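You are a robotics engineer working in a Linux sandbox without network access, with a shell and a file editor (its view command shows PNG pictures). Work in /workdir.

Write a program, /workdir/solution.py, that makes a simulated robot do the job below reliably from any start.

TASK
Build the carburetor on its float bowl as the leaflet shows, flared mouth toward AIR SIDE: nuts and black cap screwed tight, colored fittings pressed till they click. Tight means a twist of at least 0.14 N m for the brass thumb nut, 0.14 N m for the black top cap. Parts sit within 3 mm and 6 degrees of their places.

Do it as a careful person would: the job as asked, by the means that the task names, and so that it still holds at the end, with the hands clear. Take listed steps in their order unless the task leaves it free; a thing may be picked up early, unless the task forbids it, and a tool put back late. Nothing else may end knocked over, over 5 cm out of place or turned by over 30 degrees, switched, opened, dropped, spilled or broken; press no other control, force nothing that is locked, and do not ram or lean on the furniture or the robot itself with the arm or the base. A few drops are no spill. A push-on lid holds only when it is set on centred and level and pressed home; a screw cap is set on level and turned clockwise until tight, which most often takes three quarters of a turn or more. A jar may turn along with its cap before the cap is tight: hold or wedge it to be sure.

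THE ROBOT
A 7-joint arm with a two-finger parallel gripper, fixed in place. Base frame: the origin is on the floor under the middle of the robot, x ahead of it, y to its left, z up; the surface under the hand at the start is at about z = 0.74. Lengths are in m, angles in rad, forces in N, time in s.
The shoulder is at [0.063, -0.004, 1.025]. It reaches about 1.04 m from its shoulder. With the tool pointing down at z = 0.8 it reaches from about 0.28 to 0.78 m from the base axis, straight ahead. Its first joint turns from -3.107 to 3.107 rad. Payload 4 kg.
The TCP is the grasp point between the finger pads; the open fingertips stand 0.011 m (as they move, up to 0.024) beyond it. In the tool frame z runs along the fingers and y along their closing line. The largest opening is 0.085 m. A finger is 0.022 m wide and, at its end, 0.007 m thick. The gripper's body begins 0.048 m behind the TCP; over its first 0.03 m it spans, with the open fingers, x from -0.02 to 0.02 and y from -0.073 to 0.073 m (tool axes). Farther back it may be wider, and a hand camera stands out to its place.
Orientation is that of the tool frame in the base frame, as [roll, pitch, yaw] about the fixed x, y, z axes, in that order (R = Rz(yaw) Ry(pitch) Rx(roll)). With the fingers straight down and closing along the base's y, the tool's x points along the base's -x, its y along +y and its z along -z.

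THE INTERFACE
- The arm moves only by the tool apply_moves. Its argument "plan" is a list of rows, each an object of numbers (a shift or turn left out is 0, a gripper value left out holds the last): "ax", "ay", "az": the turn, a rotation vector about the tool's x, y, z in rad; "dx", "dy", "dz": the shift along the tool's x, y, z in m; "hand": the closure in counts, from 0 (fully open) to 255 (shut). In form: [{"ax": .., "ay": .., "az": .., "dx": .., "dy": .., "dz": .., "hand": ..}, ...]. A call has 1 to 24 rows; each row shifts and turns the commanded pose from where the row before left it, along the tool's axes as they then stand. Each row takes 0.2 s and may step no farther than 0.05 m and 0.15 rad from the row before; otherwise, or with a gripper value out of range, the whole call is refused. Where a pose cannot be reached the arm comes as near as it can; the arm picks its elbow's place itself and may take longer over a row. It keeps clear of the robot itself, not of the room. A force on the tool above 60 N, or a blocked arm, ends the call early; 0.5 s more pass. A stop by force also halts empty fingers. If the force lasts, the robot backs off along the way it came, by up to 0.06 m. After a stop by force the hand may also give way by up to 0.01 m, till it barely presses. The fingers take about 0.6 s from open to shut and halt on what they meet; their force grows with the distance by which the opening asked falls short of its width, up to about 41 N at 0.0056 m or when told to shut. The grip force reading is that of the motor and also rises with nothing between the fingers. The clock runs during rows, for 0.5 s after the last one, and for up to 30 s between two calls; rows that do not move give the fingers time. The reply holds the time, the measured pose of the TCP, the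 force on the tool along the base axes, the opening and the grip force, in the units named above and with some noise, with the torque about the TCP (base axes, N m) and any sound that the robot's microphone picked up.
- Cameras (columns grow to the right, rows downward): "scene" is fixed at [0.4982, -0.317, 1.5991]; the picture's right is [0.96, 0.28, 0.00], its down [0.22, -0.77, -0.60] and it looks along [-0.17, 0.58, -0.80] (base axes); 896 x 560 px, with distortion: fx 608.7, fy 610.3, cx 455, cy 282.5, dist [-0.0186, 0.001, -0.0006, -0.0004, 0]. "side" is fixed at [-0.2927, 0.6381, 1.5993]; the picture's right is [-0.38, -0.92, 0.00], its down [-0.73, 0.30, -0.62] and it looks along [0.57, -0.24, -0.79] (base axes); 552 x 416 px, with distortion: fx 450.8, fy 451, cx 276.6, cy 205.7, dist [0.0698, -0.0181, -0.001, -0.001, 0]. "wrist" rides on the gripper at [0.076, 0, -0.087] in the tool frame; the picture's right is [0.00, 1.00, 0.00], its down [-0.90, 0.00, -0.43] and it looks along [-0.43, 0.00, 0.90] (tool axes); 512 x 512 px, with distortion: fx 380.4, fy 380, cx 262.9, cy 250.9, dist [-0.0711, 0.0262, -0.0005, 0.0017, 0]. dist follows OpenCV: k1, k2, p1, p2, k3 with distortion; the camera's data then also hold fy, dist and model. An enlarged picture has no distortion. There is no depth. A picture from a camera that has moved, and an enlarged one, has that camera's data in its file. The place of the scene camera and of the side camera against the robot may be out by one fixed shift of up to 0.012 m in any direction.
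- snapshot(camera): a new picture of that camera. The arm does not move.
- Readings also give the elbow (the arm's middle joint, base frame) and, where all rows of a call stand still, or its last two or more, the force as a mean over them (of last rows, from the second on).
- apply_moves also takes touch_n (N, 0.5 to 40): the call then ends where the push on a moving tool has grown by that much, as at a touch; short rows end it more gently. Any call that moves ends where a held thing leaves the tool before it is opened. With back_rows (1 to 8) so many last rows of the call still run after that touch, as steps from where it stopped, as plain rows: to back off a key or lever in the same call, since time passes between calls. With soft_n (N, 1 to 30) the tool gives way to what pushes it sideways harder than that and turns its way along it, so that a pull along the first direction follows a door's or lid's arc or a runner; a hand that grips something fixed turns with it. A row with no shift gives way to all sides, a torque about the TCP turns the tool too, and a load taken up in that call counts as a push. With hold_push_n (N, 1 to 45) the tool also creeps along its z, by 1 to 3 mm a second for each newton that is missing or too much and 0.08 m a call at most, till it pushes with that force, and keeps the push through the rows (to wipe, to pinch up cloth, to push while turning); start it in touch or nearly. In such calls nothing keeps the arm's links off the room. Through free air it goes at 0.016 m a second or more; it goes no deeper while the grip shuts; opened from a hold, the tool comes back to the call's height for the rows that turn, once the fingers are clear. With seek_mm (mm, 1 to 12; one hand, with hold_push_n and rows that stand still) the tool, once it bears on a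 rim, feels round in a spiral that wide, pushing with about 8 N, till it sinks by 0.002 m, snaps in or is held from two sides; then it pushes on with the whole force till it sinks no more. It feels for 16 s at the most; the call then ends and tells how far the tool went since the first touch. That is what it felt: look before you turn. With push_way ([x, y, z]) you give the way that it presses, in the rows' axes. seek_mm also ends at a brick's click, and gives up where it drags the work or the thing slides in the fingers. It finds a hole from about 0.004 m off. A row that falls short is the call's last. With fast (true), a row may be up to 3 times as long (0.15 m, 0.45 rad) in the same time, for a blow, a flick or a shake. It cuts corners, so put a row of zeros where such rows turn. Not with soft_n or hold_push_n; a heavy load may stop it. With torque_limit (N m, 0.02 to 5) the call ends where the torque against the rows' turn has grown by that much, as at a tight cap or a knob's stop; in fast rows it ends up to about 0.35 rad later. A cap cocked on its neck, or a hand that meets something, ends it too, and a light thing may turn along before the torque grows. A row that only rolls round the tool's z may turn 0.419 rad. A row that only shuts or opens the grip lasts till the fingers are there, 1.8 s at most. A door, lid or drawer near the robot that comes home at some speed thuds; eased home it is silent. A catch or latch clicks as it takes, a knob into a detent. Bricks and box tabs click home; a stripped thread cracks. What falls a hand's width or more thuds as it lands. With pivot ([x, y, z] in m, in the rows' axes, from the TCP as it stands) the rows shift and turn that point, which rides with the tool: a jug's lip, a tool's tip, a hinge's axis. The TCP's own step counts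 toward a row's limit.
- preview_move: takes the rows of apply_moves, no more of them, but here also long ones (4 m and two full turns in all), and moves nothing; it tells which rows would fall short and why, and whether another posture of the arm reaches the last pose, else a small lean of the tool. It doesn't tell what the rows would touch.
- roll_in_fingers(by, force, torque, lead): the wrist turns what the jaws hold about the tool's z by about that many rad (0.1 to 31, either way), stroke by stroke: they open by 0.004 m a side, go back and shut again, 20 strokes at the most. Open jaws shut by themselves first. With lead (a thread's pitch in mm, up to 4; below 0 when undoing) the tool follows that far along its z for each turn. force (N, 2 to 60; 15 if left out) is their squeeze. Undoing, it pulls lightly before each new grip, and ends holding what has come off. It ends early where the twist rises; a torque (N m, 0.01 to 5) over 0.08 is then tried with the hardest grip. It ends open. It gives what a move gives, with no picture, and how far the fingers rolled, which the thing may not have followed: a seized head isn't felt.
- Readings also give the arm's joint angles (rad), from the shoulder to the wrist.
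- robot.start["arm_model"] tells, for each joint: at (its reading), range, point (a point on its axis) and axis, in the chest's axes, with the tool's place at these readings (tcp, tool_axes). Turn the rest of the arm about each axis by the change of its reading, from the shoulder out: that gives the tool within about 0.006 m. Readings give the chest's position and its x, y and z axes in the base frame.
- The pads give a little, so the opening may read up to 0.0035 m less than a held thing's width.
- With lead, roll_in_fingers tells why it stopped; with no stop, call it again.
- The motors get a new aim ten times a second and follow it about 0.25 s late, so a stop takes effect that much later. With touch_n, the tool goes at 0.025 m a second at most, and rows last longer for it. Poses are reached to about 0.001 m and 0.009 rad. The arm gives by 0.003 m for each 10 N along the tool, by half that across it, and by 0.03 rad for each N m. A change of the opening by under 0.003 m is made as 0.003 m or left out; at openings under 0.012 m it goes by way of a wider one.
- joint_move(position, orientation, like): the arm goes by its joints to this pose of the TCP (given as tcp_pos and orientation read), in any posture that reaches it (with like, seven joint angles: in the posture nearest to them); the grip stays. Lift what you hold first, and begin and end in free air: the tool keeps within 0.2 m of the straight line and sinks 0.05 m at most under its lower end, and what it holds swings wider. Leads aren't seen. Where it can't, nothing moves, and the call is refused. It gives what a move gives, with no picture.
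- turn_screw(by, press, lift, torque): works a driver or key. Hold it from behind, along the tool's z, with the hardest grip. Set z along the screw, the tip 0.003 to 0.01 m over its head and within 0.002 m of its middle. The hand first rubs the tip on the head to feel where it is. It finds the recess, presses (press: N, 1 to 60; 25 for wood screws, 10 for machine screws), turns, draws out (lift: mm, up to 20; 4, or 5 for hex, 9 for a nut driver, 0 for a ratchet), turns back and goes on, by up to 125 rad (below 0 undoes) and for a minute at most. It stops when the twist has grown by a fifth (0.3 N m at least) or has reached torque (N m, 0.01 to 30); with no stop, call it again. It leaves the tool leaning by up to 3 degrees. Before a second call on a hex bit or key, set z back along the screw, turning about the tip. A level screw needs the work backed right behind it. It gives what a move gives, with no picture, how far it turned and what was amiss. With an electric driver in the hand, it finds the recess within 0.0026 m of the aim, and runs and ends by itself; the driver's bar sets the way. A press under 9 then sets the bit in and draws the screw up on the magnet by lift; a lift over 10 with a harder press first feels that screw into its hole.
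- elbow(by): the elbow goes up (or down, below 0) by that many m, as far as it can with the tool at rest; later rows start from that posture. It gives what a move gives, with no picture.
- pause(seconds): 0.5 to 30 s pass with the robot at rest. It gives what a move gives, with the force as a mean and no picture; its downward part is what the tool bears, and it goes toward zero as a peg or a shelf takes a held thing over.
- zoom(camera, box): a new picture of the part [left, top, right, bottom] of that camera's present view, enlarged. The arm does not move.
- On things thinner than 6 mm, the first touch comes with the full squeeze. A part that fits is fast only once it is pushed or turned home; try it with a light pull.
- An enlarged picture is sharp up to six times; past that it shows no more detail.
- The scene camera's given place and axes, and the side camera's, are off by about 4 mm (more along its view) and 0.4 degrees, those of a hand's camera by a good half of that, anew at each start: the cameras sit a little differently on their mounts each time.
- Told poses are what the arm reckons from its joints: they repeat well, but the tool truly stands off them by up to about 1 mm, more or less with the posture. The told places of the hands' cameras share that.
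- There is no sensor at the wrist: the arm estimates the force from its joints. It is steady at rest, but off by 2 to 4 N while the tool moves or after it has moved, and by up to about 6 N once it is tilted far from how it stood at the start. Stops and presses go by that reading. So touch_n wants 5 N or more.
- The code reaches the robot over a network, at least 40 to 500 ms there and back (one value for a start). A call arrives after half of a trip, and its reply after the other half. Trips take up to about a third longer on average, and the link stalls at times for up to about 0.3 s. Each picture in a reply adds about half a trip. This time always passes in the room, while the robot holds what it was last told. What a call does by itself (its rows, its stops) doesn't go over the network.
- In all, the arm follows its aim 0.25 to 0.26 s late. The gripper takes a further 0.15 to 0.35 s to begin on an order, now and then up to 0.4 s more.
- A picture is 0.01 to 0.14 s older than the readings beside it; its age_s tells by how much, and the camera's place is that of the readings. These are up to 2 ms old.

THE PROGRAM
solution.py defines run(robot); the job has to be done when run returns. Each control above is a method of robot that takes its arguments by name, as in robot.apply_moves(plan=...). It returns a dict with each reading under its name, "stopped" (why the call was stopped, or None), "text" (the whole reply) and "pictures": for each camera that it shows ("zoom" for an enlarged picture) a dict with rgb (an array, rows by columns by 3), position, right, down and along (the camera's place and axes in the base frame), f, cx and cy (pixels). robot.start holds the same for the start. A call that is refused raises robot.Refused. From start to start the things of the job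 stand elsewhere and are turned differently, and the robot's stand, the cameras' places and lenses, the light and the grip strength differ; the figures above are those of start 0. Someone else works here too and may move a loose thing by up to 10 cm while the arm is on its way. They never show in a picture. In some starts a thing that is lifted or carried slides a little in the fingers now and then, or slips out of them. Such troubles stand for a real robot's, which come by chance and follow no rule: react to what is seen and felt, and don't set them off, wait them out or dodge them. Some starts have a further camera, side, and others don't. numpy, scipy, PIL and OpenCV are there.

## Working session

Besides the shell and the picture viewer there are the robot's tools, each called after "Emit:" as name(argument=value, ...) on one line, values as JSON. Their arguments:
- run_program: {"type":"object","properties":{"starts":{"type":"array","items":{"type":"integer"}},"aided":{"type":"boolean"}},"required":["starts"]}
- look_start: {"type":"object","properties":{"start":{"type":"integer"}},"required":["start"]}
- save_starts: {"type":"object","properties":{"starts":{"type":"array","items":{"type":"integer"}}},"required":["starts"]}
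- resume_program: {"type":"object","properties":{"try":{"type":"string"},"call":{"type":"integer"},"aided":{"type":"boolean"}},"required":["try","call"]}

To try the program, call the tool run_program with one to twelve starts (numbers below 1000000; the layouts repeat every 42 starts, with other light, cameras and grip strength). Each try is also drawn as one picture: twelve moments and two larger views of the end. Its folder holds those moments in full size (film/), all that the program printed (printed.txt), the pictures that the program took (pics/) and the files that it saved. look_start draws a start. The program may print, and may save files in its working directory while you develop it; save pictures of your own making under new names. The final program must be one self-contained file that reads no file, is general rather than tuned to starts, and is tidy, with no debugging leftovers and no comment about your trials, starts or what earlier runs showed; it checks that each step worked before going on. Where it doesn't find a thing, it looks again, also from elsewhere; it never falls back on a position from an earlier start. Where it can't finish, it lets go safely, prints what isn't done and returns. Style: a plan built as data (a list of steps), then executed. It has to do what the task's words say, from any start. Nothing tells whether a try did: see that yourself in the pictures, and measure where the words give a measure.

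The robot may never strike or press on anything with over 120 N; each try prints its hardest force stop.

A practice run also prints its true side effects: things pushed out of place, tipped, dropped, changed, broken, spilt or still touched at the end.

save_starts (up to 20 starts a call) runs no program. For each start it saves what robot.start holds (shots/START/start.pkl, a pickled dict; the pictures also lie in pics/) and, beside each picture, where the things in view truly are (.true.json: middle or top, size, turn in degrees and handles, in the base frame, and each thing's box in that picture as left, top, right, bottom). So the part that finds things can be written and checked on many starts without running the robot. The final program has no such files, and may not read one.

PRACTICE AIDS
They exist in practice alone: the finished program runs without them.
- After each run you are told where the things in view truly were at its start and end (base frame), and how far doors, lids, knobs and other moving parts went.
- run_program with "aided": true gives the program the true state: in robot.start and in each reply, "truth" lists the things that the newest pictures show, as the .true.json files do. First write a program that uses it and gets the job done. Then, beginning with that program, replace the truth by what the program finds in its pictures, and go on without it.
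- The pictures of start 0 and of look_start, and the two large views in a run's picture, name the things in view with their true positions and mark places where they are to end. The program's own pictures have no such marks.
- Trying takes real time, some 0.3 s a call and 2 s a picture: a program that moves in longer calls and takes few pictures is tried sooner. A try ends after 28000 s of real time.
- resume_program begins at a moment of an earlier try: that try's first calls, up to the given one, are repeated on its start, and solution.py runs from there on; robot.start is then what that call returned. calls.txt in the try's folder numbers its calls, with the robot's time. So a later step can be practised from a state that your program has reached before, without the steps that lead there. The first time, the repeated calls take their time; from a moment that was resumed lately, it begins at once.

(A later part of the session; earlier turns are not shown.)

View /workdir/dev/a.png

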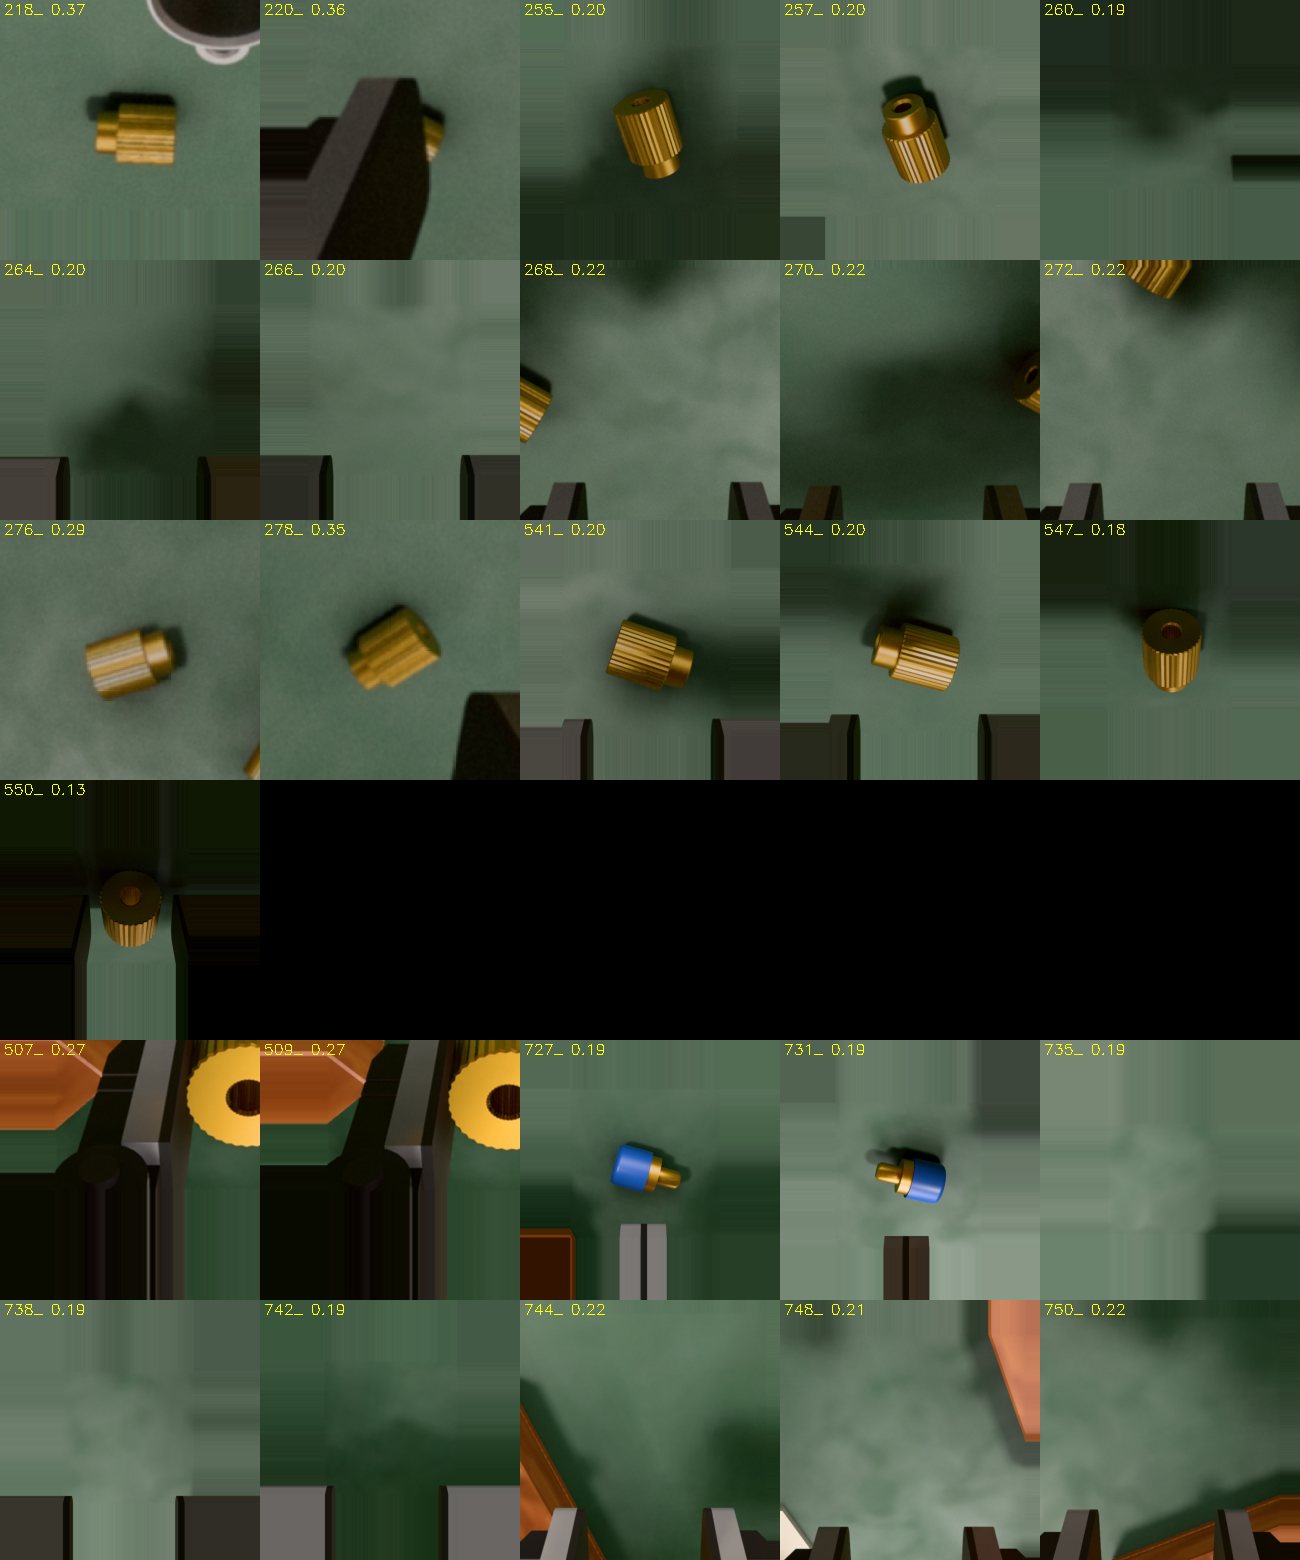

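```bash
cd /workdir && cmp solution.py runs/074_start265/solution.py && echo same && cp solution.py dev/final_v7.py; grep -n -i "truth\|pickle\|open(\|debug\|trial\|start [0-9]\|layout\|earlier\|TODO" solution.py; grep -n "^import\|^from\|print(" solution.py; python3 -m pyflakes solution.py 2>/dev/null | head; grep -h -v "^Done" runs/074_start*/printed.txt; sed -n 1,12p solution.py; grep -n "^PLAN" -A 18 solution.py
```

```text
same
1074:            if sum(norm(place - earlier) < 0.6 * kind.shape.reach for earlier in tried) < 2:
8:from contextlib import contextmanager, suppress
9:from copy import copy
10:from dataclasses import dataclass, replace
11:from functools import cache, cached_property, partial
12:from itertools import chain, islice, product
14:import cv2
15:import numpy as np
16:from scipy import ndimage
17:from scipy.spatial import ConvexHull, cKDTree
18:from scipy.spatial.transform import Rotation
2025:            print(f"Not sure that this is fast: {step.name}")
2047:                print(f"{step.name}: {trouble}")
2077:            print(f"Done: {left.pop(0).name}")
2079:        print(f"Stopped: {trouble}. Not done: {'; '.join(step.name for step in left)}.")
first thumb nut: the thumb nut is no longer at its place
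blue choke in the rear boss: the blue choke plunger is no longer at its place
"""Builds the carburetor on its float bowl, step by step as the leaflet shows.

The parts are found by colour and outline in the hand camera's pictures and
measured by fitting their edges. Each is gripped, stood upright if need be,
measured again in the fingers, and then set in, pressed or screwed home.
Shapes are given in mm; everything else is in m, rad and N.
"""
from contextlib import contextmanager, suppress
from copy import copy
from dataclasses import dataclass, replace
from functools import cache, cached_property, partial
from itertools import chain, islice, product
493:PLAN = [
494-    Step("first float on its pin", "square", FLOAT, BOWL, (PINS[0], 0, 24), entry=28, drop=20),
495-    Step("second float on its pin", "square", FLOAT, BOWL, (PINS[1], 0, 24), entry=28, drop=20),
496-    Step("gasket over the studs", "set", GASKET, BOWL, (0, 0, 52), entry=22, drop=10),
497-    Step("body over the studs", "set", BODY, BOWL, (0, 0, 55), entry=19),
498-    Step("first thumb nut", "screw", NUT, BOWL, (STUDS[0], 0, 59.5), entry=14.5, stop=6, lean=0, pitch=1),
499-    Step("second thumb nut", "screw", NUT, BOWL, (STUDS[1], 0, 59.5), entry=14.5, stop=6, lean=0, pitch=1),
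500-    Step("white inlet in the side boss", "press", INLET, BODY, in_boss(INLET_BOSS), entry=9, stop=1, drop=4, lean=45),
501-    Step("blue choke in the rear boss", "press", CHOKE, BODY, in_boss(CHOKE_BOSS), entry=9, stop=1, drop=4, lean=45),
502-    Step("yellow vent in the front boss", "press", VENT, BODY, in_boss(VENT_BOSS), entry=9, stop=1, drop=4, lean=45),
503-    Step("slide in the tower", "set", SLIDE, BODY, (0, 0, 12), entry=66, drop=35),
504-    Step("needle in the slide", "set", NEEDLE, BODY, (0, 0, 10), entry=60, drop=30),
505-    Step("spring in the slide", "set", SPRING, BODY, (0, 0, 64.5), entry=14, drop=8),
506-    Step("black cap on the tower", "screw", CAP, BODY, (0, 0, 68.7), entry=10, stop=6, lean=0, pitch=2),
507-    Step("red boot on the cap", "press", BOOT, CAP, (0, 0, 25.5), entry=11, stop=2, drop=4, lean=60),
508-]
509-
510-
511-# ----------------------------------------------------------------- the arm
```

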